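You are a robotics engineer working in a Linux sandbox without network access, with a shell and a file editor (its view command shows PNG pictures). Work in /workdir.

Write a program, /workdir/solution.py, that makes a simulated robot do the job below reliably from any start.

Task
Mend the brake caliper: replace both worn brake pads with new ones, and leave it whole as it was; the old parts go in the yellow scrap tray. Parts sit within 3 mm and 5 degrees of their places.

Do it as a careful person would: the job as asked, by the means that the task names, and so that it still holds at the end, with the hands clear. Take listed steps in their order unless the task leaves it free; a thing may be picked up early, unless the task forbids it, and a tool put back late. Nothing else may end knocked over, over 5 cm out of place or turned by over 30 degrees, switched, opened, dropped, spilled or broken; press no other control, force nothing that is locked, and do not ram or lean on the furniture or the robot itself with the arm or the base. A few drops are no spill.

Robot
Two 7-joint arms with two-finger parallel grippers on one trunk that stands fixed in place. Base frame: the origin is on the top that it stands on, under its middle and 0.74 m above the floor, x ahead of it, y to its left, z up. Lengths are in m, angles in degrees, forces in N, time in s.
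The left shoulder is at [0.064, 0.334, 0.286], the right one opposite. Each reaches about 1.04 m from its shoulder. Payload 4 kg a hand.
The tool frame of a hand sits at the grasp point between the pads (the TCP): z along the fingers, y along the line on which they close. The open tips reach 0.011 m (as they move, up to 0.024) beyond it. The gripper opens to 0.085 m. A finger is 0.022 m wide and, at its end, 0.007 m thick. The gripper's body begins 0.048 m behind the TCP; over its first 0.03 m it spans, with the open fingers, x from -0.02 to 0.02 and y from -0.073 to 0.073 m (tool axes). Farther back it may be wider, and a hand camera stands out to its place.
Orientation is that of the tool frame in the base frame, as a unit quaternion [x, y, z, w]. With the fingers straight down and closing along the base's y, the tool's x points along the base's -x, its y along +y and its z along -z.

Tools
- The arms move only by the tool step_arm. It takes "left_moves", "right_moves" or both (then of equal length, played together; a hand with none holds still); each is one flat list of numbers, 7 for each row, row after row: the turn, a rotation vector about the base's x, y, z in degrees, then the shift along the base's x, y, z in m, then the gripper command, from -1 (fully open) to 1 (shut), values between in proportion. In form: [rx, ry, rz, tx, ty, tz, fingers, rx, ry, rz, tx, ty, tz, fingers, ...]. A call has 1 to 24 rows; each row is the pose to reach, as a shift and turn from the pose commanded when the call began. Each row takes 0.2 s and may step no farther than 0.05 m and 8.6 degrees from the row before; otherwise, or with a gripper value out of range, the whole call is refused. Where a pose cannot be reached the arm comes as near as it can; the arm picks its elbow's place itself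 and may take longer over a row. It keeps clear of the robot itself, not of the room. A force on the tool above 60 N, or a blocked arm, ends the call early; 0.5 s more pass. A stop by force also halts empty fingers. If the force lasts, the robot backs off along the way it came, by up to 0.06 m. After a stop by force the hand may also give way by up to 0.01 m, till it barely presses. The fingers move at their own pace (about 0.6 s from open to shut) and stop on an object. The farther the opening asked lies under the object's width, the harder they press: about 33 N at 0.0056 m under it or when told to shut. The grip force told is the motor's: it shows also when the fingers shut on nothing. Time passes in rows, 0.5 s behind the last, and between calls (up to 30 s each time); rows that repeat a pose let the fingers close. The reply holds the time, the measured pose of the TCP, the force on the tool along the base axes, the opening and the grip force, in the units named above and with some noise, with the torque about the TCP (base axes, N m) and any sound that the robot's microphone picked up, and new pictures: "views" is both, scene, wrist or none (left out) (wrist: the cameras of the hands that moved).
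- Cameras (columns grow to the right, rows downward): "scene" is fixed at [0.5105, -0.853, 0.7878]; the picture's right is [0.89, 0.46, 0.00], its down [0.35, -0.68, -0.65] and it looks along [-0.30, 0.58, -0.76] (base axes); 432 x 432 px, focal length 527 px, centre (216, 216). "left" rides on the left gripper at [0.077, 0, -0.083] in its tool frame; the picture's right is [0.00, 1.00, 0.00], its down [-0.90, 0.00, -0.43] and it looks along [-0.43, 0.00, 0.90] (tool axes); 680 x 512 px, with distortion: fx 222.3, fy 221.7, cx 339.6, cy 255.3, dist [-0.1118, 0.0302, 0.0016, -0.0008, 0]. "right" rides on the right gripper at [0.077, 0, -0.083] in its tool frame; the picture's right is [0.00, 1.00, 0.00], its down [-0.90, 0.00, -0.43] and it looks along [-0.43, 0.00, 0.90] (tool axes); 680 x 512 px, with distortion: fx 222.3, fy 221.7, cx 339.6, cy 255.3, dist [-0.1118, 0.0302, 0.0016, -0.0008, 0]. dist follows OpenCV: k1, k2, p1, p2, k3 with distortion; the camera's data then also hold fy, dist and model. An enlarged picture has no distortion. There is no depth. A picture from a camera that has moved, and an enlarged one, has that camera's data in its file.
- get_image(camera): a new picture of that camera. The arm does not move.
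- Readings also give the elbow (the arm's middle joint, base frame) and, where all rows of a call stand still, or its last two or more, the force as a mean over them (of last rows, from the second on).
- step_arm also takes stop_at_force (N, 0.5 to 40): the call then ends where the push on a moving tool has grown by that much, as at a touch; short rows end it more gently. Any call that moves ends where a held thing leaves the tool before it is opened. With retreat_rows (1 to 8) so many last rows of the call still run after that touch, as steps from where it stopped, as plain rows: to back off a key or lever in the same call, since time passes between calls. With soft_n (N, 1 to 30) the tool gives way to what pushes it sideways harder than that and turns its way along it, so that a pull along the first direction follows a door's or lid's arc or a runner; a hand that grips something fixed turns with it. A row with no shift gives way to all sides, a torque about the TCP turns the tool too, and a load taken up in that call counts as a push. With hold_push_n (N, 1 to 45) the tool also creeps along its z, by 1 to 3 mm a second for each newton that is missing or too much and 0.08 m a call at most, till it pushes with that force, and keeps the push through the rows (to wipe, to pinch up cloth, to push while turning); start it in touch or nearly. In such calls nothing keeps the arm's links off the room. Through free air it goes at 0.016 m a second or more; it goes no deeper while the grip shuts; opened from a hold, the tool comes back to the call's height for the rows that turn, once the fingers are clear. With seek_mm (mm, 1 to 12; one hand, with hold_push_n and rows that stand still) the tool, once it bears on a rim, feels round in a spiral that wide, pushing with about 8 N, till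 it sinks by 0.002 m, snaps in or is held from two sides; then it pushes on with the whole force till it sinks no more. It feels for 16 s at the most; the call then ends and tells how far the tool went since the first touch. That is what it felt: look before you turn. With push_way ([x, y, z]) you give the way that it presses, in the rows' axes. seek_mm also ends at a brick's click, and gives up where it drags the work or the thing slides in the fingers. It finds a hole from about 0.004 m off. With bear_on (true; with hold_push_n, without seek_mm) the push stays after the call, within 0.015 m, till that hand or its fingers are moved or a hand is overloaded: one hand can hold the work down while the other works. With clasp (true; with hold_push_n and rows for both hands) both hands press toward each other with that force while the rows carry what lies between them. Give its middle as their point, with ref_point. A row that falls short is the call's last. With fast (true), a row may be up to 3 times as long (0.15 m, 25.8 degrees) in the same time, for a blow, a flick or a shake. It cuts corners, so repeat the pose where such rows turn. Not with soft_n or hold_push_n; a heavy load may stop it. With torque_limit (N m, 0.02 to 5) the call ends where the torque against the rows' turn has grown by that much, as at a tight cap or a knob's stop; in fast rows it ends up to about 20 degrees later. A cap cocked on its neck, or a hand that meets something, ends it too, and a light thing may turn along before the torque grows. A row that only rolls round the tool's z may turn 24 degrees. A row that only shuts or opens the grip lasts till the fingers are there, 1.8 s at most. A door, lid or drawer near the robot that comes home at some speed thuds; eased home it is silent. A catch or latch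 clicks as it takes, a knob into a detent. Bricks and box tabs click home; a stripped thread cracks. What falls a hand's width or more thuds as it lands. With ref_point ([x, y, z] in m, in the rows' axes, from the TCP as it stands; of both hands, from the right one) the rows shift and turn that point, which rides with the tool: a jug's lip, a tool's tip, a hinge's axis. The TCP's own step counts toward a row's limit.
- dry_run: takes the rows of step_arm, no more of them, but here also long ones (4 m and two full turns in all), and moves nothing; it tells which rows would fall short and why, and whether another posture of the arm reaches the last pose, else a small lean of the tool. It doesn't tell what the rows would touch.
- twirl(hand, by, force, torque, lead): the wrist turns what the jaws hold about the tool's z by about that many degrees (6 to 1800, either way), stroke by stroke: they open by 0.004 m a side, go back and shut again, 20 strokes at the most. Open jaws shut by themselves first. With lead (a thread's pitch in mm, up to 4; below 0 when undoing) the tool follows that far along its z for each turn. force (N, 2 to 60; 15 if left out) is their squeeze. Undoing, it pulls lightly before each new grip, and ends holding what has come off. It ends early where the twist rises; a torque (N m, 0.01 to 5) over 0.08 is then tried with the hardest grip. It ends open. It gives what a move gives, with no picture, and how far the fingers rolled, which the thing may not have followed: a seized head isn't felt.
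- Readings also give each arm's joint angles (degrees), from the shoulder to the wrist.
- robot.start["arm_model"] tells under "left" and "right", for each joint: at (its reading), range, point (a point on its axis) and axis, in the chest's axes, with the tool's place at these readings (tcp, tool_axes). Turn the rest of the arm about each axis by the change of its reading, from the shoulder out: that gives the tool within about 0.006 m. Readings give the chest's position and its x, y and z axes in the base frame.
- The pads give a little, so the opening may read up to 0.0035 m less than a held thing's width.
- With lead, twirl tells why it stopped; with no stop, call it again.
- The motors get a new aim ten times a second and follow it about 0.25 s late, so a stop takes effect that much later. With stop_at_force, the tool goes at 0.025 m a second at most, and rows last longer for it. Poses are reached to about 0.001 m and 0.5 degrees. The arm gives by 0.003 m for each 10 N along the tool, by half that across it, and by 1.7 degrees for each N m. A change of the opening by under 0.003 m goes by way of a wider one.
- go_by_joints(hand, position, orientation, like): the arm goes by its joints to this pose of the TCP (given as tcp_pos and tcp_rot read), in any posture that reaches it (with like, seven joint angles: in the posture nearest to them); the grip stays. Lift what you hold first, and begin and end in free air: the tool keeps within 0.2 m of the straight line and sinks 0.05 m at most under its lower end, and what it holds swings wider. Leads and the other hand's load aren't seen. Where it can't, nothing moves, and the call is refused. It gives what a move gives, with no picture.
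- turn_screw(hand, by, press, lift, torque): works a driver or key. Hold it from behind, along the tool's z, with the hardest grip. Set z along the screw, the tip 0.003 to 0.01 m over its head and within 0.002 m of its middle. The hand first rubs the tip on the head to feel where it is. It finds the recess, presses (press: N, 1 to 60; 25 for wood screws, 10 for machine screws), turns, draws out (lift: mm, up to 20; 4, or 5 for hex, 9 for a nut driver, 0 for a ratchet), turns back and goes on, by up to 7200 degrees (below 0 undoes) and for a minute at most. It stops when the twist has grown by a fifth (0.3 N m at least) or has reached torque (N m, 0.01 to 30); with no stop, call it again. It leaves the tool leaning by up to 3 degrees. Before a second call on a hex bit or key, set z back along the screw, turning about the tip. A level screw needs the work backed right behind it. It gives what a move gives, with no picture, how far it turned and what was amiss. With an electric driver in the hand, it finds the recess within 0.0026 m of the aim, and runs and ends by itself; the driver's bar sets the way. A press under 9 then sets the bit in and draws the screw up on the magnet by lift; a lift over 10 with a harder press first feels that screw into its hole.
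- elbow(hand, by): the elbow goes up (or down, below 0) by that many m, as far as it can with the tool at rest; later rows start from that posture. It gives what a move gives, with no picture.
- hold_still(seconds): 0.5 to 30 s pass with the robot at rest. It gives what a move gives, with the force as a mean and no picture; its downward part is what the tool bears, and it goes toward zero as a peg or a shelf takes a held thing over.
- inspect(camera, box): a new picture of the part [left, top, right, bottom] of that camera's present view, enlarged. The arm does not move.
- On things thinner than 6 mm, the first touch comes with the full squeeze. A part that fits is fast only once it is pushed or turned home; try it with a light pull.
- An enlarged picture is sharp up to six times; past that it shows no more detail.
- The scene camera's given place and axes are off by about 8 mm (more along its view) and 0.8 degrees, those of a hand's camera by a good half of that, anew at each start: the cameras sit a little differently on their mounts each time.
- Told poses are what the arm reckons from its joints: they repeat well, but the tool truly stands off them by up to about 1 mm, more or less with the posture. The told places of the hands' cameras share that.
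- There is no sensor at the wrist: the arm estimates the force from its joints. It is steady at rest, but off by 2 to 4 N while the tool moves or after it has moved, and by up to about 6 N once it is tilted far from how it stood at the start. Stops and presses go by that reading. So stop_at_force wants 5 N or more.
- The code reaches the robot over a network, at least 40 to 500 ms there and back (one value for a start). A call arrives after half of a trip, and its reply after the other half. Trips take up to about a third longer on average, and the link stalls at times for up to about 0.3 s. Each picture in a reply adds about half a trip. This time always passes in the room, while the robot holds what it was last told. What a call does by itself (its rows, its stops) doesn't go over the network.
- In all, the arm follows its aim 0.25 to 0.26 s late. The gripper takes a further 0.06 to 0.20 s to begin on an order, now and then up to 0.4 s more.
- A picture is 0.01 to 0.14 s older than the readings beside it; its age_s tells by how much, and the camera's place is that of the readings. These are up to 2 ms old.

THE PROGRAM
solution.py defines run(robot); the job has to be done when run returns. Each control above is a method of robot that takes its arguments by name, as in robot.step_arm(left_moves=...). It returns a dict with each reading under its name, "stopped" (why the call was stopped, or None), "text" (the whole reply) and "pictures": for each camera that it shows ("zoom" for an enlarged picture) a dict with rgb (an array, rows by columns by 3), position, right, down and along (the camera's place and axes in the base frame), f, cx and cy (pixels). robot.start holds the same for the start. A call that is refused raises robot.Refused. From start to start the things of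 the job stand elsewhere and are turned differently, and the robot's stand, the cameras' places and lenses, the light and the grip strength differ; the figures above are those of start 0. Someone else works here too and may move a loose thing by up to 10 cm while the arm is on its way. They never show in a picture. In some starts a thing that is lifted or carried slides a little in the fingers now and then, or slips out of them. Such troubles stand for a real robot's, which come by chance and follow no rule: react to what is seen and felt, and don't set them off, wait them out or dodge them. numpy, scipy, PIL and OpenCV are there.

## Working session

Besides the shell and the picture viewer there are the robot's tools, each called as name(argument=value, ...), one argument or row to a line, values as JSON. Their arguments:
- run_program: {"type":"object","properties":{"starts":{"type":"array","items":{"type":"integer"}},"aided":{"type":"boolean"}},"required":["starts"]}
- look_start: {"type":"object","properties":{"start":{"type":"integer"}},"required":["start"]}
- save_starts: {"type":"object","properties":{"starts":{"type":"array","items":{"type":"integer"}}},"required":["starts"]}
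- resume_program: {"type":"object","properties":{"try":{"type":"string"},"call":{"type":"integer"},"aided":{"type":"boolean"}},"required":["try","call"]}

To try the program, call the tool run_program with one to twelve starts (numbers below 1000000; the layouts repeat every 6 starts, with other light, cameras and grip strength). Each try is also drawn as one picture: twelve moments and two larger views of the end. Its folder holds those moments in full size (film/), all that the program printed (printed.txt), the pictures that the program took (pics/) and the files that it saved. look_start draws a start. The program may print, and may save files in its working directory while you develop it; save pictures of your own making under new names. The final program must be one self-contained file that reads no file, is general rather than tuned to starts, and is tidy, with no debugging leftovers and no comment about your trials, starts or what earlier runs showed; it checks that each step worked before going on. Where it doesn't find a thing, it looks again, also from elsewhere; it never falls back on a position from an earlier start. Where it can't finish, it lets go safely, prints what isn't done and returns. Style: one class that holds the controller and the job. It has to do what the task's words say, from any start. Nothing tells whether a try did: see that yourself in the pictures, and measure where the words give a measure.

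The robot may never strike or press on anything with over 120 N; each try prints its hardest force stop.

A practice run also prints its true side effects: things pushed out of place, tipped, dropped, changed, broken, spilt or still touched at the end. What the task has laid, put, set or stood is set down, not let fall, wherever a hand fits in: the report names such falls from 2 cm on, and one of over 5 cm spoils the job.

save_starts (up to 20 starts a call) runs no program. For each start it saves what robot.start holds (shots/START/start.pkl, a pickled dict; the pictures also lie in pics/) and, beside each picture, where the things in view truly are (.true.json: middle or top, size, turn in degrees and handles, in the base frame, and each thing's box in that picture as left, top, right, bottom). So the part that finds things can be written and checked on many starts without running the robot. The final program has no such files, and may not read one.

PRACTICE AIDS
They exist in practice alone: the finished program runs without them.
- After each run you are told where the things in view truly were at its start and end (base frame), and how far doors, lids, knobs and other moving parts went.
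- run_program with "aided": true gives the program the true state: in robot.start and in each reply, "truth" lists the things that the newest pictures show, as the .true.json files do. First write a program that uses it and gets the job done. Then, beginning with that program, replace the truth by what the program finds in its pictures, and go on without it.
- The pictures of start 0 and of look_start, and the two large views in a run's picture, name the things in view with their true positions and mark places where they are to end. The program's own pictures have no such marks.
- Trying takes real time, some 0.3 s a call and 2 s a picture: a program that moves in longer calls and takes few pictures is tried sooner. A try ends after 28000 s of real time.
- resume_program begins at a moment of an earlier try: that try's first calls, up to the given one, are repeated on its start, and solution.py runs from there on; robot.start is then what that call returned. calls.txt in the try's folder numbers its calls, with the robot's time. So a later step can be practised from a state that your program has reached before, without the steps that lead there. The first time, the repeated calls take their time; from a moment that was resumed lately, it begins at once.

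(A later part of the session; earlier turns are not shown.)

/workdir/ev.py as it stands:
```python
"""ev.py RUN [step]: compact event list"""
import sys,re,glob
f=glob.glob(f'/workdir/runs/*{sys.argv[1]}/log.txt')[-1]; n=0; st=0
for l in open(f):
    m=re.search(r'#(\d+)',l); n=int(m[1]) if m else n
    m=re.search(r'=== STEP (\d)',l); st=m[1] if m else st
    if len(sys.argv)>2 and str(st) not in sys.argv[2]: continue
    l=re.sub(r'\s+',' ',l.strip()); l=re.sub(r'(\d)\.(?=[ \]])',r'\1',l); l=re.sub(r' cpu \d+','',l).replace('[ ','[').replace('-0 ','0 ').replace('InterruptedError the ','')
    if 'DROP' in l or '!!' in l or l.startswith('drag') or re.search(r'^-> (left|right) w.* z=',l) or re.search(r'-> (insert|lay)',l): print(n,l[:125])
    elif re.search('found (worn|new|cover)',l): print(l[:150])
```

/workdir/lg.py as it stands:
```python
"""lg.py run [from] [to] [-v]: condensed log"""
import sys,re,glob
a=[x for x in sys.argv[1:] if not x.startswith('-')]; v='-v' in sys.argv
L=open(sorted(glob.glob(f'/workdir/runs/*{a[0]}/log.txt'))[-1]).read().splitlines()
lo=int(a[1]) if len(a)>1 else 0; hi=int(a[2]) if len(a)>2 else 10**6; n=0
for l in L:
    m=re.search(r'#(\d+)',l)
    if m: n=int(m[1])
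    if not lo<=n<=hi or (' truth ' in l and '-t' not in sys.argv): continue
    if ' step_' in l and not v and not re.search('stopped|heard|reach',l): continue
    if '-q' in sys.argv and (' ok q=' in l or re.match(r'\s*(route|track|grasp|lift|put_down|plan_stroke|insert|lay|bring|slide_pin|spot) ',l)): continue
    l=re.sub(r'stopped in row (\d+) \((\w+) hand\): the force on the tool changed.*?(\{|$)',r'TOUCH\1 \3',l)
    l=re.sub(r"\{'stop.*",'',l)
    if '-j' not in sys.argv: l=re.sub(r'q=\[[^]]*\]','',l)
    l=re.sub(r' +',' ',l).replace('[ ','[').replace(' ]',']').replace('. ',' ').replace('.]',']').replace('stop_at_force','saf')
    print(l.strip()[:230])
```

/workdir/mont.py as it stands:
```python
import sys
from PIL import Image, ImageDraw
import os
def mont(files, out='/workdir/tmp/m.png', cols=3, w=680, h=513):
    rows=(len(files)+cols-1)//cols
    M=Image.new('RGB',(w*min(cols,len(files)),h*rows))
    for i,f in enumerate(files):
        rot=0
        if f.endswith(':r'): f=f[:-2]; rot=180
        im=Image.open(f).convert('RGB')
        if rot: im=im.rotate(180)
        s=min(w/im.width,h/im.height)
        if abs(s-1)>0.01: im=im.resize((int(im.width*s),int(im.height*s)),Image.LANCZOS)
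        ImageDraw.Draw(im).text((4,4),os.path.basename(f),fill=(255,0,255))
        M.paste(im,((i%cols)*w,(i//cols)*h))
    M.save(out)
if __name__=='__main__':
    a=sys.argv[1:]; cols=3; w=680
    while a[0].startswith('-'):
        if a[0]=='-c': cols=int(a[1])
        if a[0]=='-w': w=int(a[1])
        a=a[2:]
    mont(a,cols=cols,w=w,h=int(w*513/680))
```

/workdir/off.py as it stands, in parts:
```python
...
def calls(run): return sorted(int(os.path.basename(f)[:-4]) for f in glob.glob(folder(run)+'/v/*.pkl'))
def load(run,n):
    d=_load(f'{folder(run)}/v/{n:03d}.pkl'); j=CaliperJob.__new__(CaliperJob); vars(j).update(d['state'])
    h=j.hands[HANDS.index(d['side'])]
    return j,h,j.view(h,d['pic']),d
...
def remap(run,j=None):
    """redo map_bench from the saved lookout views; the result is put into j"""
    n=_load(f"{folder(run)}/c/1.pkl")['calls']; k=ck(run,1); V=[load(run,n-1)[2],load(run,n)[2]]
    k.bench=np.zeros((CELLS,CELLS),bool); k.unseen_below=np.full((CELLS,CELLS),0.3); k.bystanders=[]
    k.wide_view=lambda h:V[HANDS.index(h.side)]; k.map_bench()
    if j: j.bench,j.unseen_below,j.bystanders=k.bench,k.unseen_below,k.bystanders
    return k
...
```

```bash
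cd /workdir && sed -n 1,276p src/20_vision.py
```

```text
# --------------------------------------------------------------------------------------- vision

BENCH_GREEN = np.array([0.75, 1.0, 0.88])
COLOURS = {  # spans of hue, saturation and value
    "green": ((128, 172), (0.12, 0.42), (0.10, 2)),
    "teal": ((177, 204), (0.24, 2), (0.08, 2)),
    "blue": ((204, 240), (0.22, 2), (0.07, 2)),
    "red": ((-25, 12), (0.28, 2), (0.08, 2)),
    "brown": ((13, 29), (0.24, 0.64), (0.10, 2)),
    "wood": ((25, 42), (0.26, 0.62), (0.10, 2)),
    "yellow": ((34, 58), (0.48, 2), (0.12, 2)),
    "gold": ((34, 75), (0.13, 0.62), (0.20, 2)),
    "pale": (None, (-1, 0.22), (0.34, 2)),
    "grey": (None, (-1, 0.22), (0.10, 2)),
    "dark": (None, (-1, 0.20), (-1, 0.52)),
    "mirror": ((-99, 399), (-1, 2), (-1, 2)),
}
RIM = cv2.getStructuringElement(cv2.MORPH_ELLIPSE, (9, 9))


def likeness(rgb, colour):
    """How well colour-balanced pixels match a named colour, from 0 to 1."""
    pixels = np.ascontiguousarray(rgb, np.float32).reshape(-1, 1, 3)
    hue, saturation, value = cv2.cvtColor(pixels, cv2.COLOR_RGB2HSV).reshape(-1, 3).T
    hues, saturations, values = COLOURS[colour]

    def within(x, span, softness):
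        return np.clip(np.minimum(x - span[0], span[1] - x) / softness + 0.5, 0, 1)

    score = within(saturation * np.minimum(1, value / 0.2), saturations, 0.06) * within(value, values, 0.06)
    if hues:
        score *= within((hue + 60) % 360 - 60, hues, 5)
    else:
        score *= 1 - likeness(pixels, "green").ravel()
    return score.reshape(rgb.shape[:-1])


def colour_gains(images):
    """Gains for red, green and blue that give the bench its known green in a camera's pictures."""
    pixels = np.concatenate([cv2.blur(image, (5, 5))[::4, ::4].reshape(-1, 3) for image in images]) / 255
    hue, saturation, value = cv2.cvtColor(np.float32(pixels[None]), cv2.COLOR_RGB2HSV)[0].T
    bench = pixels[(hue > 110) & (hue < 175) & (saturation > 0.14) & (saturation < 0.4) & (value > 0.25)]
    if len(bench) < 200:
        return np.ones(3)
    gains = BENCH_GREEN / np.median(bench / bench[:, 1:2], axis=0)
    return gains / gains.mean()


def make_view(picture, gains, pose, screens=()):
    """A picture with its camera. Screens are the (solid, pose) pairs known to block parts of it."""
    return Record(rgb=np.float32(picture["rgb"] * gains / 255), pose=pose,
                  focal=np.array([picture["f"], picture.get("fy", picture["f"])], float),
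                  centre=np.array([picture["cx"], picture["cy"]]) - 0.5,
                  distortion=np.array(picture.get("dist", np.zeros(5)), float), screens=list(screens))


def to_pixels(view, points):
    """Where points, given in the camera's frame, show; far outside the picture if they cannot."""
    x, y = (points[:, :2] / np.maximum(points[:, 2:], 1e-3)).T
    k1, k2, p1, p2, k3 = view.distortion
    r2 = np.minimum(x * x + y * y, 5.0)
    x, y = np.clip(x, -5, 5), np.clip(y, -5, 5)
    scale = 1 + r2 * (k1 + r2 * (k2 + r2 * k3))
    bent = np.column_stack([x * scale + 2 * p1 * x * y + p2 * (r2 + 2 * x * x),
                            y * scale + 2 * p2 * x * y + p1 * (r2 + 2 * y * y)])
    return bent * view.focal + view.centre


def project(view, points):
    return to_pixels(view, apply(invert(view.pose), np.reshape(points, (-1, 3))))


def to_rays(view, pixels):
    """The rays through pixels in the camera's frame, each with a depth of one."""
    flat = (np.reshape(pixels, (-1, 2)) - view.centre) / view.focal
    if view.distortion.any():
        flat = cv2.undistortPoints(flat[:, None], np.eye(3), view.distortion)[:, 0]
    return np.column_stack([flat, np.ones(len(flat))])


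def on_level(view, pixels, height):
    """Where the rays through pixels meet a level plane."""
    rays = to_rays(view, pixels) @ view.pose[:3, :3].T
    return view.pose[:3, 3] + rays * (height - view.pose[2, 3]) / np.minimum(rays[:, 2:], -1e-3)


def in_picture(view, pixels, border=0):
    size = np.array(view.rgb.shape[1::-1])
    return ((pixels >= border) & (pixels <= size - 1 - border)).all(axis=-1)


def sample(image, pixels):
    """The image at pixels, given as rows by columns by 2."""
    return cv2.remap(image, np.float32(pixels), None, cv2.INTER_LINEAR, borderMode=cv2.BORDER_REPLICATE)


def cast(scene, rays):
    """Depth, index and face normal of the first of the (solid, pose) pairs that each ray meets."""
    depth, index, normal = np.full(len(rays), 9.0), np.full(len(rays), -1), np.zeros((len(rays), 3))
    for number, (part, pose) in enumerate(scene):
        normals = part.planes[:, :3] @ pose[:3, :3].T
        slope = rays @ normals.T + 1e-12
        reach = (normals @ pose[:3, 3] - part.planes[:, 3]) / slope
        entries = np.where(slope < 0, reach, -np.inf)
        entry = entries.max(axis=1)
        hit = (entry > 0) & (entry < depth) & (entry < np.where(slope > 0, reach, np.inf).min(axis=1))
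        depth[hit], index[hit], normal[hit] = entry[hit], number, normals[entries[hit].argmax(axis=1)]
    return depth, index, normal


def level_under(point, obstacles):
    """The height of what lies straight under a point: one of the (solid, pose) pairs, or the bench."""
    from_above = invert(shift(*point) @ turn("x", 180))
    return max(point[2] - cast([(part, from_above @ pose) for part, pose in obstacles], UP[None])[0][0], 0)


def scene_in_camera(view, solids, pose, others):
    """A model at a pose in the camera's frame, followed by all that may hide it."""
    from_base = invert(view.pose)
    return [(part, pose) for part in solids] + [(part, from_base @ at) for part, at in [*view.screens, *others]]


def visible_edges(view, solids, pose, others, spacing=5.0):
    """Points on the edges that a model shows from a pose in the camera's frame.

    With each come its pixel, the edge's normal in the picture, and the colours expected behind and
    ahead of it along that normal ("" where any background may show).
    """
    eye = invert(pose)[:3, 3]
    points, ways = [np.zeros((0, 3))], [np.zeros((0, 3))]
    for part in solids:
        facing = np.einsum("efk,ek->ef", part.faces, eye - part.edges[:, 0]) > 0
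        sharp = np.einsum("ek,ek->e", part.faces[:, 0], part.faces[:, 1]) < 0.3
        shown = (facing[:, 0] != facing[:, 1]) | (facing[:, 0] & sharp)
        for ends in part.edges[shown] if part.colour else ():
            length = np.linalg.norm(np.subtract(*to_pixels(view, apply(pose, ends))))
            count = min(int(length / spacing + 0.5), 40)
            points.append(ends[0] + np.outer((np.arange(count) + 0.5) / max(count, 1), ends[1] - ends[0]))
            ways.append(np.tile(ends[1] - ends[0], (count, 1)))
    points, ways = np.concatenate(points), np.concatenate(ways)
    pixels = to_pixels(view, apply(pose, points))
    along = to_pixels(view, apply(pose, points + 0.01 * ways)) - pixels
    normals = along[:, ::-1] * [1, -1] / (np.linalg.norm(along, axis=1, keepdims=True) + 1e-12)
    shown = in_picture(view, pixels, 5)
    points, pixels, normals = points[shown], pixels[shown], normals[shown]
    if not len(points):
        return points, pixels, normals, np.zeros((0, 2), str)

    scene = scene_in_camera(view, solids, pose, others)
    probes = np.concatenate([pixels + step * normals for step in (-0.3, 0.3, -2.5, 2.5)])
    depth, index, face = (x.reshape(4, len(points), *x.shape[1:]) for x in cast(scene, to_rays(view, probes)))
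    names = np.array([part.colour or "?" for part, _ in scene] + [""])[index]
    unhidden = depth[:2].min(axis=0) > apply(pose, points)[:, 2] - 1.5 * MM
    step = ((names[0] != names[1]) | (np.abs(depth[0] - depth[1]) > 2 * MM)
            | (np.einsum("nk,nk->n", face[0], face[1]) < 0.3))
    names[(names == "?") & (depth > depth.min(axis=0) + 4 * MM)] = ""
    names[:2] = np.where(names[:2] == "mirror", names[2:], names[:2])
    plain = (names[0] == names[2]) & (names[1] == names[3]) & (names != "?").all(axis=0)
    keep = unhidden & step & plain
    return points[keep], pixels[keep], normals[keep], names[:2, keep].T


def colour_steps(view, pixels, normals, colours, reach):
    """At each pixel along each normal: where exactly a colour step lies there, and how well it suits."""
    steps = np.arange(-reach - 3, reach + 4)
    line = pixels[:, None] + steps[:, None] * normals[:, None]
    beside = (normals[:, ::-1] * [1, -1])[:, None]
    profile = np.mean([sample(view.rgb, line + k * beside) for k in (-2, -1, 0, 1, 2)], axis=0)
    slope = np.linalg.norm(np.gradient(profile, axis=1), axis=2)
    peak, before, after = slope[:, 3:-3], slope[:, 2:-4], slope[:, 4:-2]
    sides = (profile[:, :-6] + profile[:, 1:-5]) / 2, (profile[:, 5:-1] + profile[:, 6:]) / 2
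    suits = np.ones(peak.shape) * np.where(colours[:, :1] == colours[:, 1:], 0.5, 1)
    for side, name in product((0, 1), set(colours.ravel()) - {""}):
        rows = colours[:, side] == name
        if rows.any():
            ends_here = (colours[rows, 1 - side] == "")[:, None]
            beyond = np.where(ends_here, 1 - 0.75 * likeness(sides[1 - side][rows], name), 1)
            suits[rows] *= (0.15 + 0.85 * likeness(sides[side][rows], name)) * beyond
    contrast = np.linalg.norm(sides[0] - sides[1], axis=2)
    strength = np.tanh(contrast / 0.12) * np.tanh(peak / 0.03) * ((peak >= before) & (peak > after) & (contrast > 0.035))
    fine = np.clip(0.5 * (after - before) / np.maximum(2 * peak - before - after, 1e-6), -0.5, 0.5)
    return steps[3:-3] + fine, suits * strength


def find_edges(view, pixels, normals, colours, reach, slack):
    """Along each normal, the distance to its edge in pixels, and a weight.

    The whole outline is first shifted, within reach, to where it meets the most colour steps. Each
    point then takes the best step within about slack of there.
    """
    offsets, weights = colour_steps(view, pixels, normals, colours, reach)
    near = ndimage.gaussian_filter1d(ndimage.maximum_filter1d(weights, 2 * int(slack) + 1), slack / 2)
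    points = np.arange(len(pixels))
    shifts = pixel_grid((-reach, -reach), (reach, reach), 41).reshape(-1, 2)
    shifts = shifts[np.linalg.norm(shifts, axis=1) < reach]
    votes = near[points, np.rint(shifts @ normals.T).astype(int) + reach].mean(axis=1)
    agreed = shifts[(votes * (1 - 0.2 * np.linalg.norm(shifts, axis=1) / reach)).argmax()]
    best = points, (weights * np.exp(-((offsets - (normals @ agreed)[:, None]) / (2.5 * slack)) ** 2)).argmax(axis=1)
    return offsets[best], weights[best]


def fit_edges(sights, spread, reach):
    """The parameters that lay models' edges on the pictures' edges, and the share that then agree.

    A sight is (view, solids, place, others), where place turns the parameters into the model's pose
    in that camera's frame. Spread is how far each parameter is expected to lie from zero (0 keeps it
    there), and reach how far from the model an edge is first looked for.
    """
    spread = np.array(spread, float)
    free = np.eye(len(spread))[spread > 0] * spread
    scaled, share = np.zeros(len(free)), 0.0
    for narrowing, tolerance in ((1, 0.15), (1, 0.1), (0.7, 0.05), (0.3, 0.03), (0, 0), (0, 0)):
        matches, agreeing, telling = [], [], []
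        for view, solids, place, others in sights:
            pose = place(scaled @ free)
            points, pixels, normals, colours = visible_edges(view, solids, pose, others)
            if len(points) > 5:
                scale = view.focal[0] / np.median(apply(pose, points)[:, 2])
                span, slack = int(np.clip(narrowing * reach * scale, 4, 60)), max(tolerance * reach * scale, 1.0)
                offsets, weights = find_edges(view, pixels, normals, colours, span, slack)
                slack = max(slack, np.percentile(np.abs(offsets) * (weights > 0.1), 75) * narrowing)
                matches.append((view, place, points, pixels + offsets[:, None] * normals, normals, weights, slack))
                agreeing += list((weights > 0.02) & (np.abs(offsets) < max(1.5, 0.45 * MM * scale)))
                telling += list(np.where(colours[:, 0] == colours[:, 1], 0.2, 1))
        if len(agreeing) < 20:
            return scaled @ free, 0.0

        def misses(values):
            parts = [1.5 * values]
            for view, place, points, targets, normals, weights, slack in matches:
                miss = ((to_pixels(view, apply(place(values @ free), points)) - targets) * normals).sum(axis=1)
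                parts.append(np.sign(miss) * np.sqrt(weights * np.log1p((miss / slack) ** 2)))
            return np.concatenate(parts)

        share = float(np.average(agreeing, weights=telling))
        scaled = least_squares(misses, scaled, max_nfev=12).x
    return scaled @ free, share


def fit_mount(sights, mount):
    """Refine a camera's pose in the tool frame from pairs of a view and the fingers that it shows."""
    values, share = fit_edges([(view, fingers, lambda each: invert(mount @ twist(each)), ()) for view, fingers in sights],
                              [0.005] * 3 + [0.5] * 3, 0.008)
    return Record(pose=mount @ twist(values), quality=share)


def pixel_grid(low, high, count):
    return np.stack(np.meshgrid(*np.linspace(low, high, count).T), axis=-1)


def colour_match(view, solids, pose, others):
    """How well a picture has a model's colours where they should show, from 0 to 1."""
    in_camera = invert(view.pose) @ pose
    outline = to_pixels(view, apply(in_camera, corners_of(solids)))
    outline = np.clip(outline, 0, np.array(view.rgb.shape[1::-1]) - 1)
    pixels = pixel_grid(outline.min(axis=0), outline.max(axis=0), 64)
    index = cast(scene_in_camera(view, solids, in_camera, others), to_rays(view, pixels))[1]
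    seen, matches = sample(view.rgb, pixels).reshape(-1, 3), []
    for colour in {part.colour for part in solids} - {None}:
        expected = np.isin(index, [i for i, part in enumerate(solids) if part.colour == colour])
        if expected.sum() > 12:
            matches.append(likeness(seen[expected], colour).mean())
    return float(np.mean(matches)) if matches and np.ptp(outline, axis=0).min() > 10 else 0.0


def fit_pose(view, solids, pose, spread, reach, others, pivot):
    """Refine a model's pose, and rate from 0 to 1 how well the picture bears it out.

    Spread is given along and about the axes of the pivot, a frame on the model.
    """
    to_pivot, back = invert(view.pose) @ pose @ pivot, invert(pivot)
    values, share = fit_edges([(view, solids, lambda each: to_pivot @ twist(each) @ back, others)], spread, reach)
    pose = pose @ pivot @ twist(values) @ back
    return Record(pose=pose, quality=share * np.sqrt(colour_match(view, solids, pose, others)))
```

```bash
cd /workdir && python3 - <<E 2>&1 | tail -30
import pickle,numpy as np,cv2
O=pickle.load(open('tmp/cov.pkl','rb'))
op=[o for o in O if o['tilt']>60]
rng=np.random.default_rng(0)
cl=[o for o in O if o['tilt']<=60]
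cl=[cl[i] for i in rng.choice(len(cl),46,replace=False)]
T=[]
for o in op+cl:
    im=np.clip(o['im'][...,::-1]**0.6*300,0,255).astype(np.uint8); im=cv2.resize(im,(220,110),interpolation=cv2.INTER_AREA)
    cv2.putText(im,f"{o['run'][1:3]}_{o['run'][9:]} {o['n']} t{o['tilt']} c{o['c']:.2f}",(2,9),0,.33,(0,255,255),1,cv2.LINE_AA); T.append(im)
T=np.array(T).reshape(-1,8,110,220,3).transpose(0,2,1,3,4).reshape(-1,8*220,3); cv2.imwrite('tmp/m.png',T)
E
```

```text
(no output)
```

View /workdir/tmp/m.png

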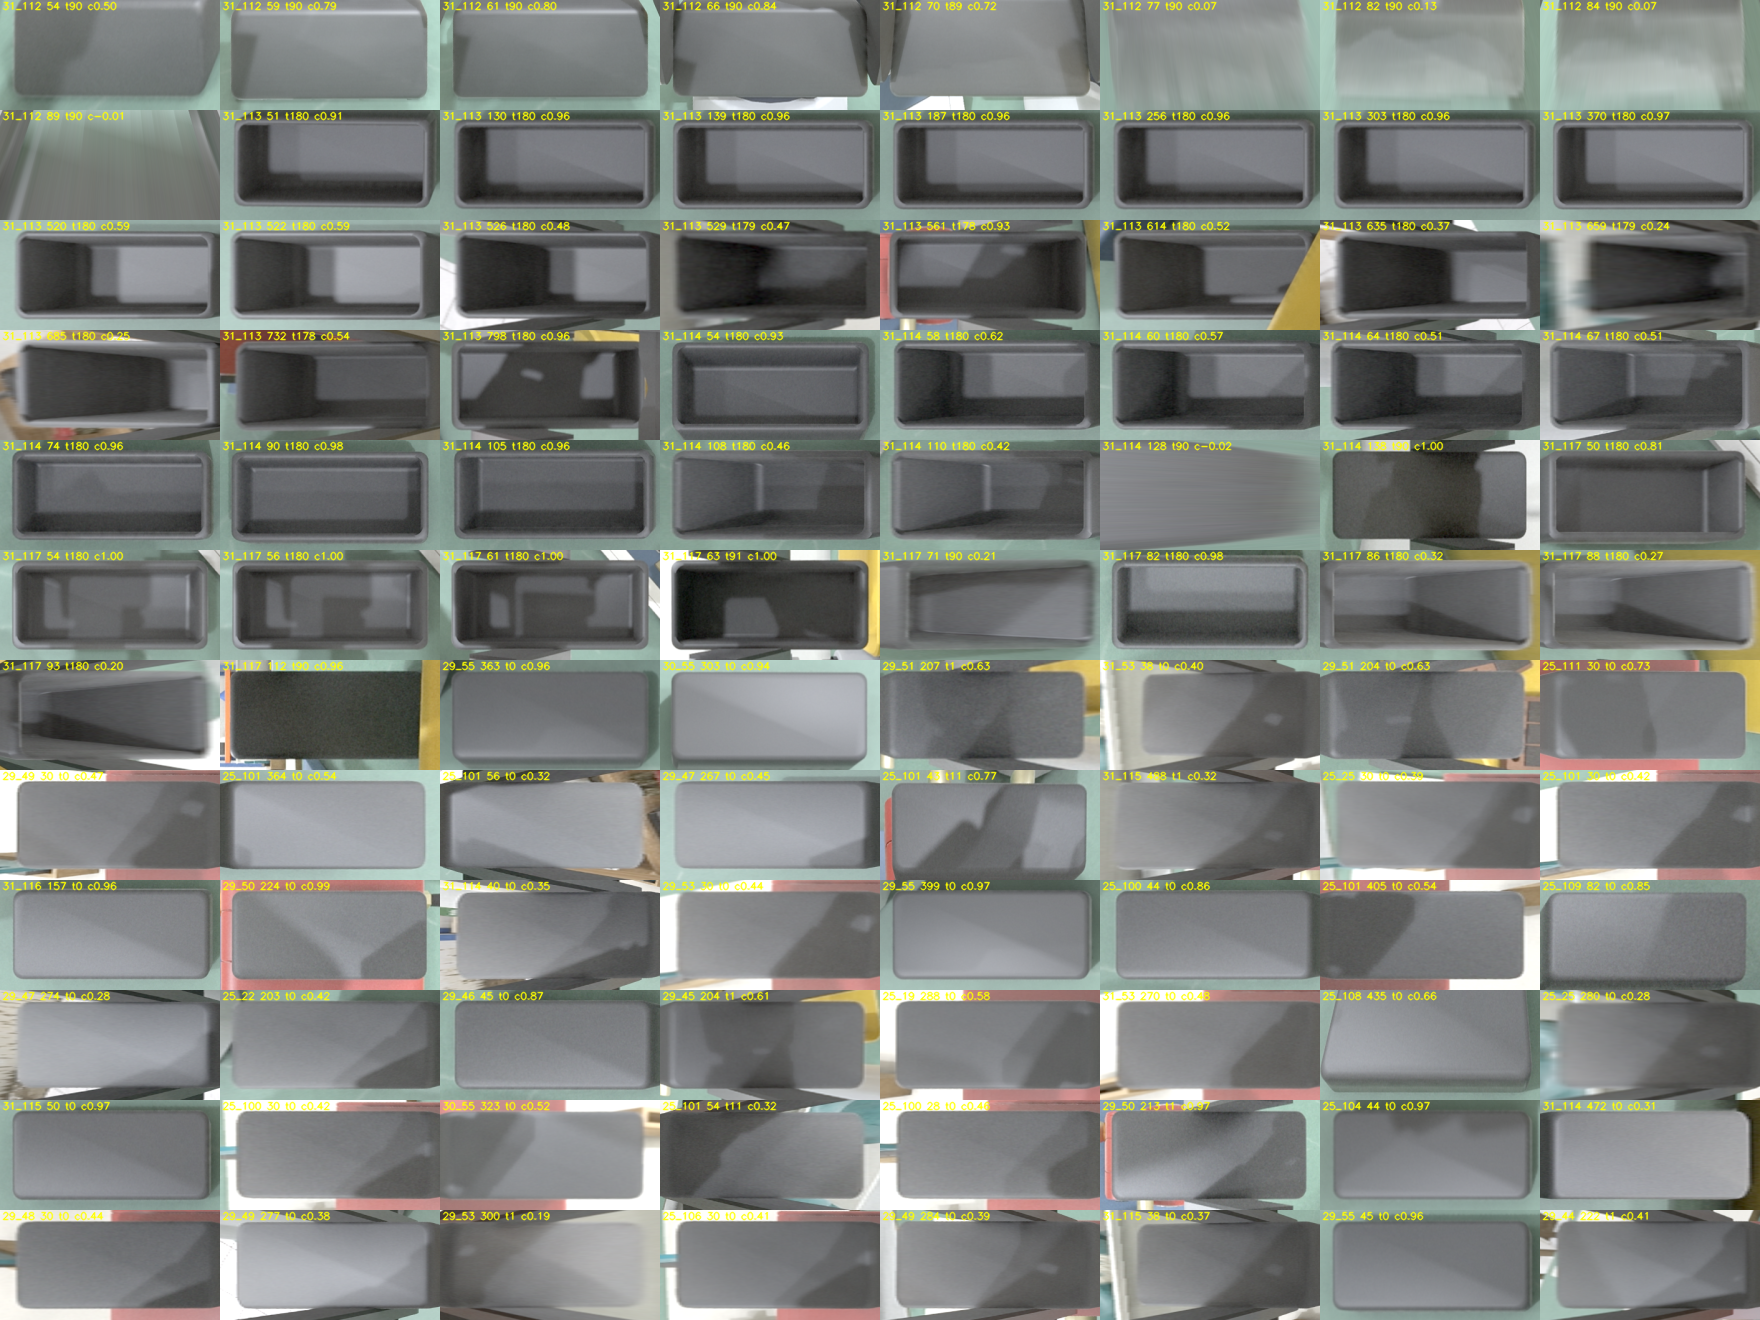

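```bash
cd /workdir && python3 - <<E 2>&1 | tail -40
import pickle,numpy as np,cv2
np.set_printoptions(precision=2,suppress=True,linewidth=200)
O=[o for o in pickle.load(open('tmp/cov.pkl','rb')) if o['c']>0.2]
def stat(o,lo,hi,split):
    g=o['im'].mean(axis=2)
    inset,along=np.meshgrid(np.arange(lo,hi,.5),np.linspace(-.7,.7,12))
    out=[]
    for s in (1,-1):
        for x,y in ((39.5*along,s*(18-inset)),(s*(39.5-inset),18*along)):
            l=cv2.remap(g,np.float32((x+44)*4),np.float32((y+22)*4),cv2.INTER_LINEAR).mean(axis=0)
            out.append(l[split:].min()/l[:split].max() if split else (l/np.maximum.accumulate(l)).min())
    return np.sort(out)
op=np.array([(o['tilt']>120)==(o['up']<0) if not 60<o['tilt']<120 else (o['run'][-3:]=='117' and o['n'] in(63,71)) for o in O])
for lo,hi,split in ((1,5,3),(1,6,0),(1.5,6,0),(1.5,7,0),(2,6,0)):
    S=np.array([stat(o,lo,hi,split) for o in O])
    for nm,f in (('top2',S[:,2:].mean(1)),('2nd',S[:,1]),('mid',S[:,1:3].mean(1)),('3rd',S[:,2]),('all',S.mean(1))):
        print(lo,hi,split,nm,'open worst',np.sort(f[op])[-4:],'closed worst',np.sort(f[~op])[:5])
S=np.array([stat(o,1.5,6,0) for o in O]); f=S[:,1:3].mean(1)
for i in np.argsort(np.where(op,9,f))[:4]: print(O[i]['run'],O[i]['n'],O[i]['tilt'],O[i]['c'],S[i])
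for i in np.argsort(np.where(op,-f,9))[:4]: print(O[i]['run'],O[i]['n'],O[i]['tilt'],O[i]['c'],S[i])
E
```

```text
1 5 3 top2 open worst [0.9  0.91 0.95 0.95] closed worst [0.85 0.86 0.88 0.88 0.91]
1 5 3 2nd open worst [0.65 0.67 0.69 0.73] closed worst [0.44 0.64 0.67 0.68 0.71]
1 5 3 mid open worst [0.68 0.7  0.73 0.77] closed worst [0.7  0.74 0.76 0.77 0.79]
1 5 3 3rd open worst [0.7  0.77 0.8  0.91] closed worst [0.8  0.82 0.84 0.84 0.85]
1 5 3 all open worst [0.66 0.67 0.77 0.79] closed worst [0.64 0.71 0.76 0.76 0.77]
1 6 0 top2 open worst [0.72 0.8  0.87 0.88] closed worst [0.85 0.86 0.87 0.88 0.9 ]
1 6 0 2nd open worst [0.58 0.59 0.63 0.69] closed worst [0.44 0.63 0.65 0.67 0.7 ]
1 6 0 mid open worst [0.62 0.63 0.68 0.72] closed worst [0.7  0.74 0.75 0.77 0.77]
1 6 0 3rd open worst [0.64 0.65 0.75 0.77] closed worst [0.8  0.81 0.82 0.82 0.84]
1 6 0 all open worst [0.59 0.6  0.69 0.73] closed worst [0.63 0.69 0.73 0.75 0.76]
1.5 6 0 top2 open worst [0.82 0.86 0.87 0.88] closed worst [0.89 0.89 0.91 0.92 0.93]
1.5 6 0 2nd open worst [0.59 0.61 0.63 0.72] closed worst [0.69 0.74 0.75 0.75 0.75]
1.5 6 0 mid open worst [0.62 0.65 0.69 0.73] closed worst [0.82 0.83 0.83 0.84 0.85]
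1.5 6 0 3rd open worst [0.66 0.71 0.75 0.77] closed worst [0.82 0.85 0.86 0.88 0.88]
1.5 6 0 all open worst [0.67 0.67 0.7  0.75] closed worst [0.7  0.77 0.77 0.78 0.78]
1.5 7 0 top2 open worst [0.82 0.86 0.86 0.87] closed worst [0.89 0.89 0.91 0.91 0.92]
1.5 7 0 2nd open worst [0.5  0.56 0.58 0.72] closed worst [0.69 0.71 0.73 0.74 0.75]
1.5 7 0 mid open worst [0.59 0.61 0.61 0.73] closed worst [0.82 0.83 0.83 0.84 0.84]
1.5 7 0 3rd open worst [0.65 0.71 0.71 0.75] closed worst [0.82 0.85 0.85 0.86 0.86]
1.5 7 0 all open worst [0.63 0.64 0.65 0.74] closed worst [0.69 0.77 0.77 0.78 0.78]
2 6 0 top2 open worst [0.84 0.88 0.91 0.92] closed worst [0.94 0.95 0.95 0.96 0.97]
2 6 0 2nd open worst [0.63 0.64 0.64 0.75] closed worst [0.82 0.83 0.83 0.85 0.85]
2 6 0 mid open worst [0.66 0.66 0.73 0.75] closed worst [0.9  0.9  0.91 0.91 0.91]
2 6 0 3rd open worst [0.69 0.76 0.83 0.85] closed worst [0.91 0.93 0.93 0.94 0.94]
2 6 0 all open worst [0.71 0.71 0.73 0.77] closed worst [0.73 0.81 0.81 0.83 0.83]
029_start53 34 0 0.3995723848227451 [0.6  0.82 0.82 0.97]
025_start101 34 0 0.3582321684488682 [0.6  0.75 0.91 0.97]
029_start53 127 0 0.7315767945442011 [0.44 0.69 0.97 1.  ]
031_start53 257 1 0.381527431051422 [0.68 0.82 0.85 0.93]
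031_start117 71 90 0.2134579610101031 [0.54 0.72 0.75 1.  ]
031_start113 659 179 0.23986042501368224 [0.41 0.61 0.77 1.  ]
031_start117 88 180 0.2726328797532448 [0.49 0.63 0.66 0.91]
031_start117 86 180 0.32174903659480075 [0.43 0.59 0.65 0.99]
```

```bash
cd /workdir && python3 lg.py 031_start116 413 450 -v 2>/dev/null | cut -c1-190 | head -64; python3 lg.py 031_start116 496 503 -v 2>/dev/null | cut -c1-190 | head -30
```

```text
#413 found cover q=0.93 [207 274 119] up [-7 1 100] cpu 7 TRUE (207 274 119 y-69 t5)
#414 refine cover ok q=0.99 cm=0.99 q0=0.99 d=[-0.4 0 -0.4 0.4 -0.1 -0] place=[206.4 275.5 108.8 3.2 3.1 -68.5]
bring cover
route cover
-> left w=36 cost=0.0 z=[-11 31 -94] to caliper [0 0 106] up [0 0 100] z [-10 24 -97] cpu 0
grasp left cover
#415 step_22 l t=718.0 p=[212.2 258.6 206.7] F=[-1.2 1.2 -1.3] gap=44.7
#416 step_8 l t=720.1 p=[212.1 258.8 166.9] F=[-1.2 0.0 -1.6] gap=44.7 saf=15
#417 step_1 l t=720.9 p=[211.9 258.9 166.9] F=[-1.1 0.3 -1.3] gap=44.7
#418 refine cover ok q=0.92 cm=0.99 q0=0.92 d=[0.8 0.2 0.4 -0.8 -0.2 0.1] place=[206.9 274.7 109.2 2.4 3.4 -68.5]
#419 step_5 l t=722.8 p=[211.6 263 153.6] F=[-0.3 0.1 -2.0] gap=44.7 saf=10
#420 refine cover ok q=0.98 cm=1.00 q0=0.98 d=[0.7 0.1 -0.8 0.1 1.7 -0.1] place=[207.2 274.2 108.3 3.6 4.8 -68.5]
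#421 step_6 l t=724.9 p=[209 267.9 133.4] F=[0.2 2.2 -1.0] gap=44.7 saf=10
#422 step_3 l t=726.1 p=[209.6 267.5 131] F=[-0.6 1.5 -1.4] gap=44.7 saf=6
#423 step_1 l t=727.3 p=[209.6 267.7 131.4] F=[-0.4 0.8 -0.5] gap=36.3
lift left cover
#424 step_15 l t=730.9 p=[209.8 268 201.3] F=[-0.8 1.3 -3.0] gap=36.3 saf=25
#425 refine cover ok q=0.95 cm=1.00 q0=0.95 d=[0.5 -0 0 -0 -0.4 1.4] place=[-2.3 0 23.9 1.8 164.3 0.3]
route cover
-> left w=36 cost=0.0 held to caliper [0 0 106] up [0 0 100] z [-9 25 -96] cpu 0
put_down left cover
#426 step_2 l t=732.1 p=[206.3 274.6 199.9] F=[-2.2 0.6 -1.6] gap=36.3 saf=15
#427 refine cover ok q=0.95 cm=1.00 q0=0.95 d=[0.1 0 -0 -0 0.5 -0] place=[-2.3 0 23.9 1.8 164.8 0.4]
#427 refine caliper ok q=0.98 cm=0.96 q0=0.98 d=[-0.1 -0.1 -0.4 -0 0.2 0] place=[204.7 278.7 0.1 0 0 -67.8]
insert left cover
#428 step_16 l t=736.5 p=[205.6 275.4 138] F=[-0.8 1.6 -1.3] gap=36.3 saf=15
#429 refine cover ok q=0.97 cm=1.00 q0=0.97 d=[-0.1 -0 0.1 -0.1 -0.3 -0.1] place=[-2.3 0 23.9 1.6 164.5 0.5]
#429 refine caliper ok q=0.92 cm=0.92 q0=0.92 d=[-0.2 0.2 0.3 0.1 0 0] place=[204.8 279 0.4 0.1 -0 -67.8]
#430 step_6 l t=739.0 p=[206.2 275 134.4] F=[-0.8 2.6 1.7] gap=36.3 saf=7
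#431 step_6 l t=740.4 p=[207.1 274.4 131.3] F=[0.0 1.6 -1.2] gap=36.3 saf=8 TOUCH4
#432 step_9 l t=742.7 p=[207.1 274.4 131.1] F=[-0.6 2.1 14.7] gap=36.3 hold_push_n=15 push_way=[0, 0, -1]
#433 step_9 l t=745.1 p=[207.1 274.4 131] F=[-1.1 2.8 24.9] gap=36.3 hold_push_n=25 push_way=[0, 0, -1]
#434 step_9 l t=747.5 p=[207.1 274.4 131.1] F=[0.1 0.6 5.1] gap=36.3 hold_push_n=5 push_way=[0, 0, -1]
#435 step_5 l t=749.0 p=[205 275.3 136.3] F=[-0.4 0.7 -2.7] gap=36.3 saf=15
#436 refine cover ok q=0.97 cm=1.00 q0=0.97 d=[0 -0 -0 -0 0 -0.1] place=[-2.3 -0 23.9 1.3 164.5 0.5]
#436 refine caliper ok q=0.91 cm=0.92 q0=0.91 d=[-0 0.2 -0.1 0 0 0] place=[205.1 279.1 0.4 0.1 -0 -67.7]
#437 step_4 l t=751.1 p=[205.3 274.5 137.7] F=[-0.6 1.5 -3.0] gap=36.3 saf=15
#438 refine cover ok q=0.97 cm=1.00 q0=0.97 d=[-0 0 -0 0 0 -0] place=[-2.3 0 23.9 1.3 164.6 0.5]
#438 refine caliper ok q=0.93 cm=0.93 q0=0.93 d=[-0.3 -0.5 -0.4 -0.1 -0 -0] place=[204.5 279.2 -0 -0 0 -67.7]
#439 step_6 l t=753.6 p=[205.9 275.2 134.3] F=[-1.2 2.6 4.6] gap=36.3 saf=7
#440 step_6 l t=755.0 p=[206.7 274.7 131.4] F=[-0.3 -1.2 -2.2] gap=35.9 saf=8 TOUCH4
#441 step_9 l t=757.4 p=[206.8 274.6 130.9] F=[-1.1 -0.3 16.9] gap=35.9 hold_push_n=15 push_way=[0, 0, -1]
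#442 step_9 l t=759.8 p=[206.8 274.6 130.9] F=[-1.1 0.9 26.9] gap=35.9 hold_push_n=25 push_way=[0, 0, -1]
#443 step_9 l t=762.1 p=[206.7 274.6 131] F=[-0.4 -1.1 3.8] gap=35.9 hold_push_n=5 push_way=[0, 0, -1]
#444 step_5 l t=763.7 p=[205.6 275.9 135.5] F=[-1.4 0.8 -3.2] gap=35.9 saf=15
#445 refine cover ok q=0.95 cm=1.00 q0=0.95 d=[-0.1 0 0.1 -0 -2.4 -0.6] place=[-2.1 0 23.8 0.4 162.2 0.4]
#445 refine caliper ok q=0.96 cm=0.96 q0=0.96 d=[0.5 0.4 0.4 0.1 0 -0] place=[205 278.9 0.4 0 0 -67.8]
#446 step_4 l t=765.8 p=[207.8 274 138.1] F=[-0.8 0.8 -2.9] gap=35.9 saf=15
#447 refine cover ok q=0.96 cm=1.00 q0=0.96 d=[0.1 0 0.2 -0 -0.2 -0] place=[-2.2 0 23.6 0.4 161.9 0.4]
#447 refine caliper ok q=0.91 cm=0.92 q0=0.91 d=[-0.2 -0.1 0.1 0 0 -0] place=[204.9 279 0.5 0.1 0 -67.8]
#448 step_6 l t=768.4 p=[207.5 274 132.1] F=[0.2 -0.3 -2.2] gap=35.9 saf=7
#449 step_5 l t=769.7 p=[207.4 273.8 131.4] F=[-0.5 0.5 -0.9] gap=35.9 saf=8 TOUCH3
#450 step_9 l t=772.0 p=[207.4 273.8 131.3] F=[-0.8 0.9 15.8] gap=35.9 hold_push_n=15 push_way=[0, 0, -1]
#496 refine cover ok q=0.93 cm=1.00 q0=0.93 d=[0 -0 0 -0.1 -0 0] place=[-1.9 0 23.6 0 158.8 0.2]
#496 refine caliper ok q=0.96 cm=0.95 q0=0.96 d=[0.2 -0 0.1 -0 -0 0.1] place=[205.1 278.6 0.3 0.1 0.1 -67.7]
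#497 step_5 l t=845.2 p=[208.3 272.1 132.8] F=[-0.6 1.1 -1.9] gap=35.9 saf=7
#498 step_6 l t=846.5 p=[208.3 272.2 131.6] F=[-0.4 0.8 -1.8] gap=35.9 saf=8 TOUCH4
#499 step_9 l t=848.8 p=[208.4 272.2 131.5] F=[-1.2 1.8 14.4] gap=35.9 hold_push_n=15 push_way=[0, 0, -1]
#500 step_9 l t=851.2 p=[208.4 272.2 131.5] F=[-1.4 2.6 23.9] gap=35.9 hold_push_n=25 push_way=[0, 0, -1]
#501 step_9 l t=853.6 p=[208.4 272.1 131.6] F=[-1.3 3.0 5.0] gap=35.9 hold_push_n=5 push_way=[0, 0, -1]
-> insert False cpu 9
#502 step_14 l t=856.9 p=[206.3 274.7 197.7] F=[-0.3 1.2 -1.0] gap=35.9 saf=25
!! InterruptedError the cover does not go into its place
bring cover
route cover
-> NO ROUTE cpu 0
!! RuntimeError there is nowhere to put the cover down
bring cover
route cover
-> NO ROUTE cpu 0
!! RuntimeError there is nowhere to put the cover down
```

```bash
cd /workdir && grep -n "heard" runs/031_start116/log.txt | cut -c1-220; python3 ev.py 031_start116 1345 | head -40; python3 - <<E 2>/dev/null
from off import *
for n in (7,calls('031_start116')[-1]):
    d=load('031_start116',n)[3]
    for t in d['truth']:
        if 'centre' in t: print(n,t['name'],np.round(np.array(t['centre'])*1e3),t['yaw'],t['tilt'])
E
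```

```text
42:     #37 step_15 l t=62.0 p=[209.6 273.9 204.5] F=[0.4 1.8 -2.2] gap=35.9 q=[8 8 -36 127 14 70 14] stop_at_force=25  {'heard': 'pop'}
48:     #39 step_8 l t=64.5 p=[ 79.9 191.8 138.1] F=[-0.5 1.6 -1.9] gap=40.7 q=[47 23 -48 133 17 58 -19]  {'heard': 'thud'}
139:     #98 step_15 l t=160.6 p=[240.2 163.5 194.4] F=[0.7 -1.5 -1.7] gap=27.3 q=[-31 62 -98 117 32 76 -12]  {'heard': 'thud'}
302:     #203 step_20 l t=342.4 p=[209.1 470.1 184.1] F=[0.9 -1.1 -1.9] gap=27.3 q=[-22 4 13 130 7 56 -20]  {'heard': 'thud'}
27 -> left w=36 cost=0.4 z=[-17 39 -91] to bench [80 200 0] up [0 0 100] z [0 42 -91]
38 ** DROP cover from [76.5 199.2 120 ]
41 !! cover keeps slipping out of the fingers
#50 found cover q=0.91 [70 189 9] up [1 2 100] TRUE (70 189 10 y-69 t0)
87 -> left w=22 cost=0.8 z=[-38 -17 -91] to scrap tray [-13 63 6] up [0 87 50] z [-56 -10 -82]
97 ** DROP worn pad from [234.2 170.5 156.2]
100 !! worn pad keeps slipping out of the fingers
#114 found worn pad q=0.94 [292 266 10] up [8 96 28] TRUE (291 264 12 y-83 t74) (199 277 90 y114 t0)
115 -> left w=22 cost=6.0 z=[-35 -12 -93] to scrap tray [-30 40 7] up [0 100 0] z [3 8 -100]
138 -> left w=22 cost=0.3 z=[-38 -17 -91] to scrap tray [-13 -18 6] up [0 -87 50] z [-56 -10 -82]
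148 ** DROP worn pad from [196.1 275.5 180.9]
151 !! worn pad keeps slipping out of the fingers
#167 found worn pad q=0.92 [197 275 89] up [-1 0 100] caliper TRUE (148 24 7 y-170 t90) (197 275 90 y112 t0)
169 -> left w=22 cost=0.3 z=[-39 -16 -91] to scrap tray [-13 -18 6] up [0 -87 50] z [-56 -10 -82]
192 -> left w=22 cost=0.3 z=[-26 0 -97] to caliper [0 9 60] up [0 0 100] z [-24 -10 -97]
202 ** DROP new pad from [199.6 475.7 139.5]
205 !! new pad keeps slipping out of the fingers
#216 found new pad q=0.94 [199 495 19] up [0 95 31] TRUE (200 494 22 y123 t72) (210 555 39 y-90 t1)
217 -> left w=65 cost=1.2 z=[-25 -16 -96] to bench [296 374 5] up [0 87 50] z [-8 4 -100]
236 -> left w=22 cost=2.2 z=[-37 21 -91] to pad board [0 -50 9] up [0 0 100] z [-91 1 -42]
258 !! new pad is not seen where it should be
262 -> left w=22 cost=0.3 z=[-23 0 -97] to caliper [0 9 60] up [0 0 100] z [-24 -10 -97]
281 -> left w=22 cost=0.3 z=[26 0 -97] to caliper [0 -9 60] up [0 0 100] z [-24 -10 -97]
290 ** DROP new pad from [267.3 358.2 159.4]
293 !! new pad keeps slipping out of the fingers
#304 found new pad q=0.98 [312 388 5] up [1 100 4] TRUE (211 281 90 y-67 t1) (311 388 5 y162 t90)
305 -> left w=22 cost=1.8 z=[-22 -67 -71] to pad board [0 40 9] up [0 0 100] z [-71 0 -71]
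330 -> left w=22 cost=0.3 z=[26 0 -97] to caliper [0 -9 60] up [0 0 100] z [-24 -10 -97]
7 brake caliper [207. 280.  56.] -66.0 0
7 new brake pad [120. 556.  39.] -90.0 1
7 new brake pad [210. 555.  39.] -90.0 1
7 pad pin [188. 295.  98.] -66.0 90
7 pad pin [205. 257.  98.] -66.0 90
7 dust cover [207. 280. 116.] -66.0 0
7 brake caliper leaflet [472. 195. 133.] -103.0 0
496 brake caliper [205. 279.  56.] -68.0 0
496 new brake pad [211. 281.  90.] -68.0 1
496 new brake pad [199. 276.  90.] 112.0 1
496 pad pin [187. 294.  98.] -68.0 90
496 pad pin [203. 255.  98.] -68.0 90
496 dust cover [205. 279. 125.] -68.0 0
496 worn brake pad [148.  24.   7.] -170.0 90
496 brake caliper leaflet [472. 195. 133.] -103.0 0
496 yellow scrap tray [185.  10.  20.] -110.0 0
496 brake pad board [173. 555.  16.] -90.0 0
```

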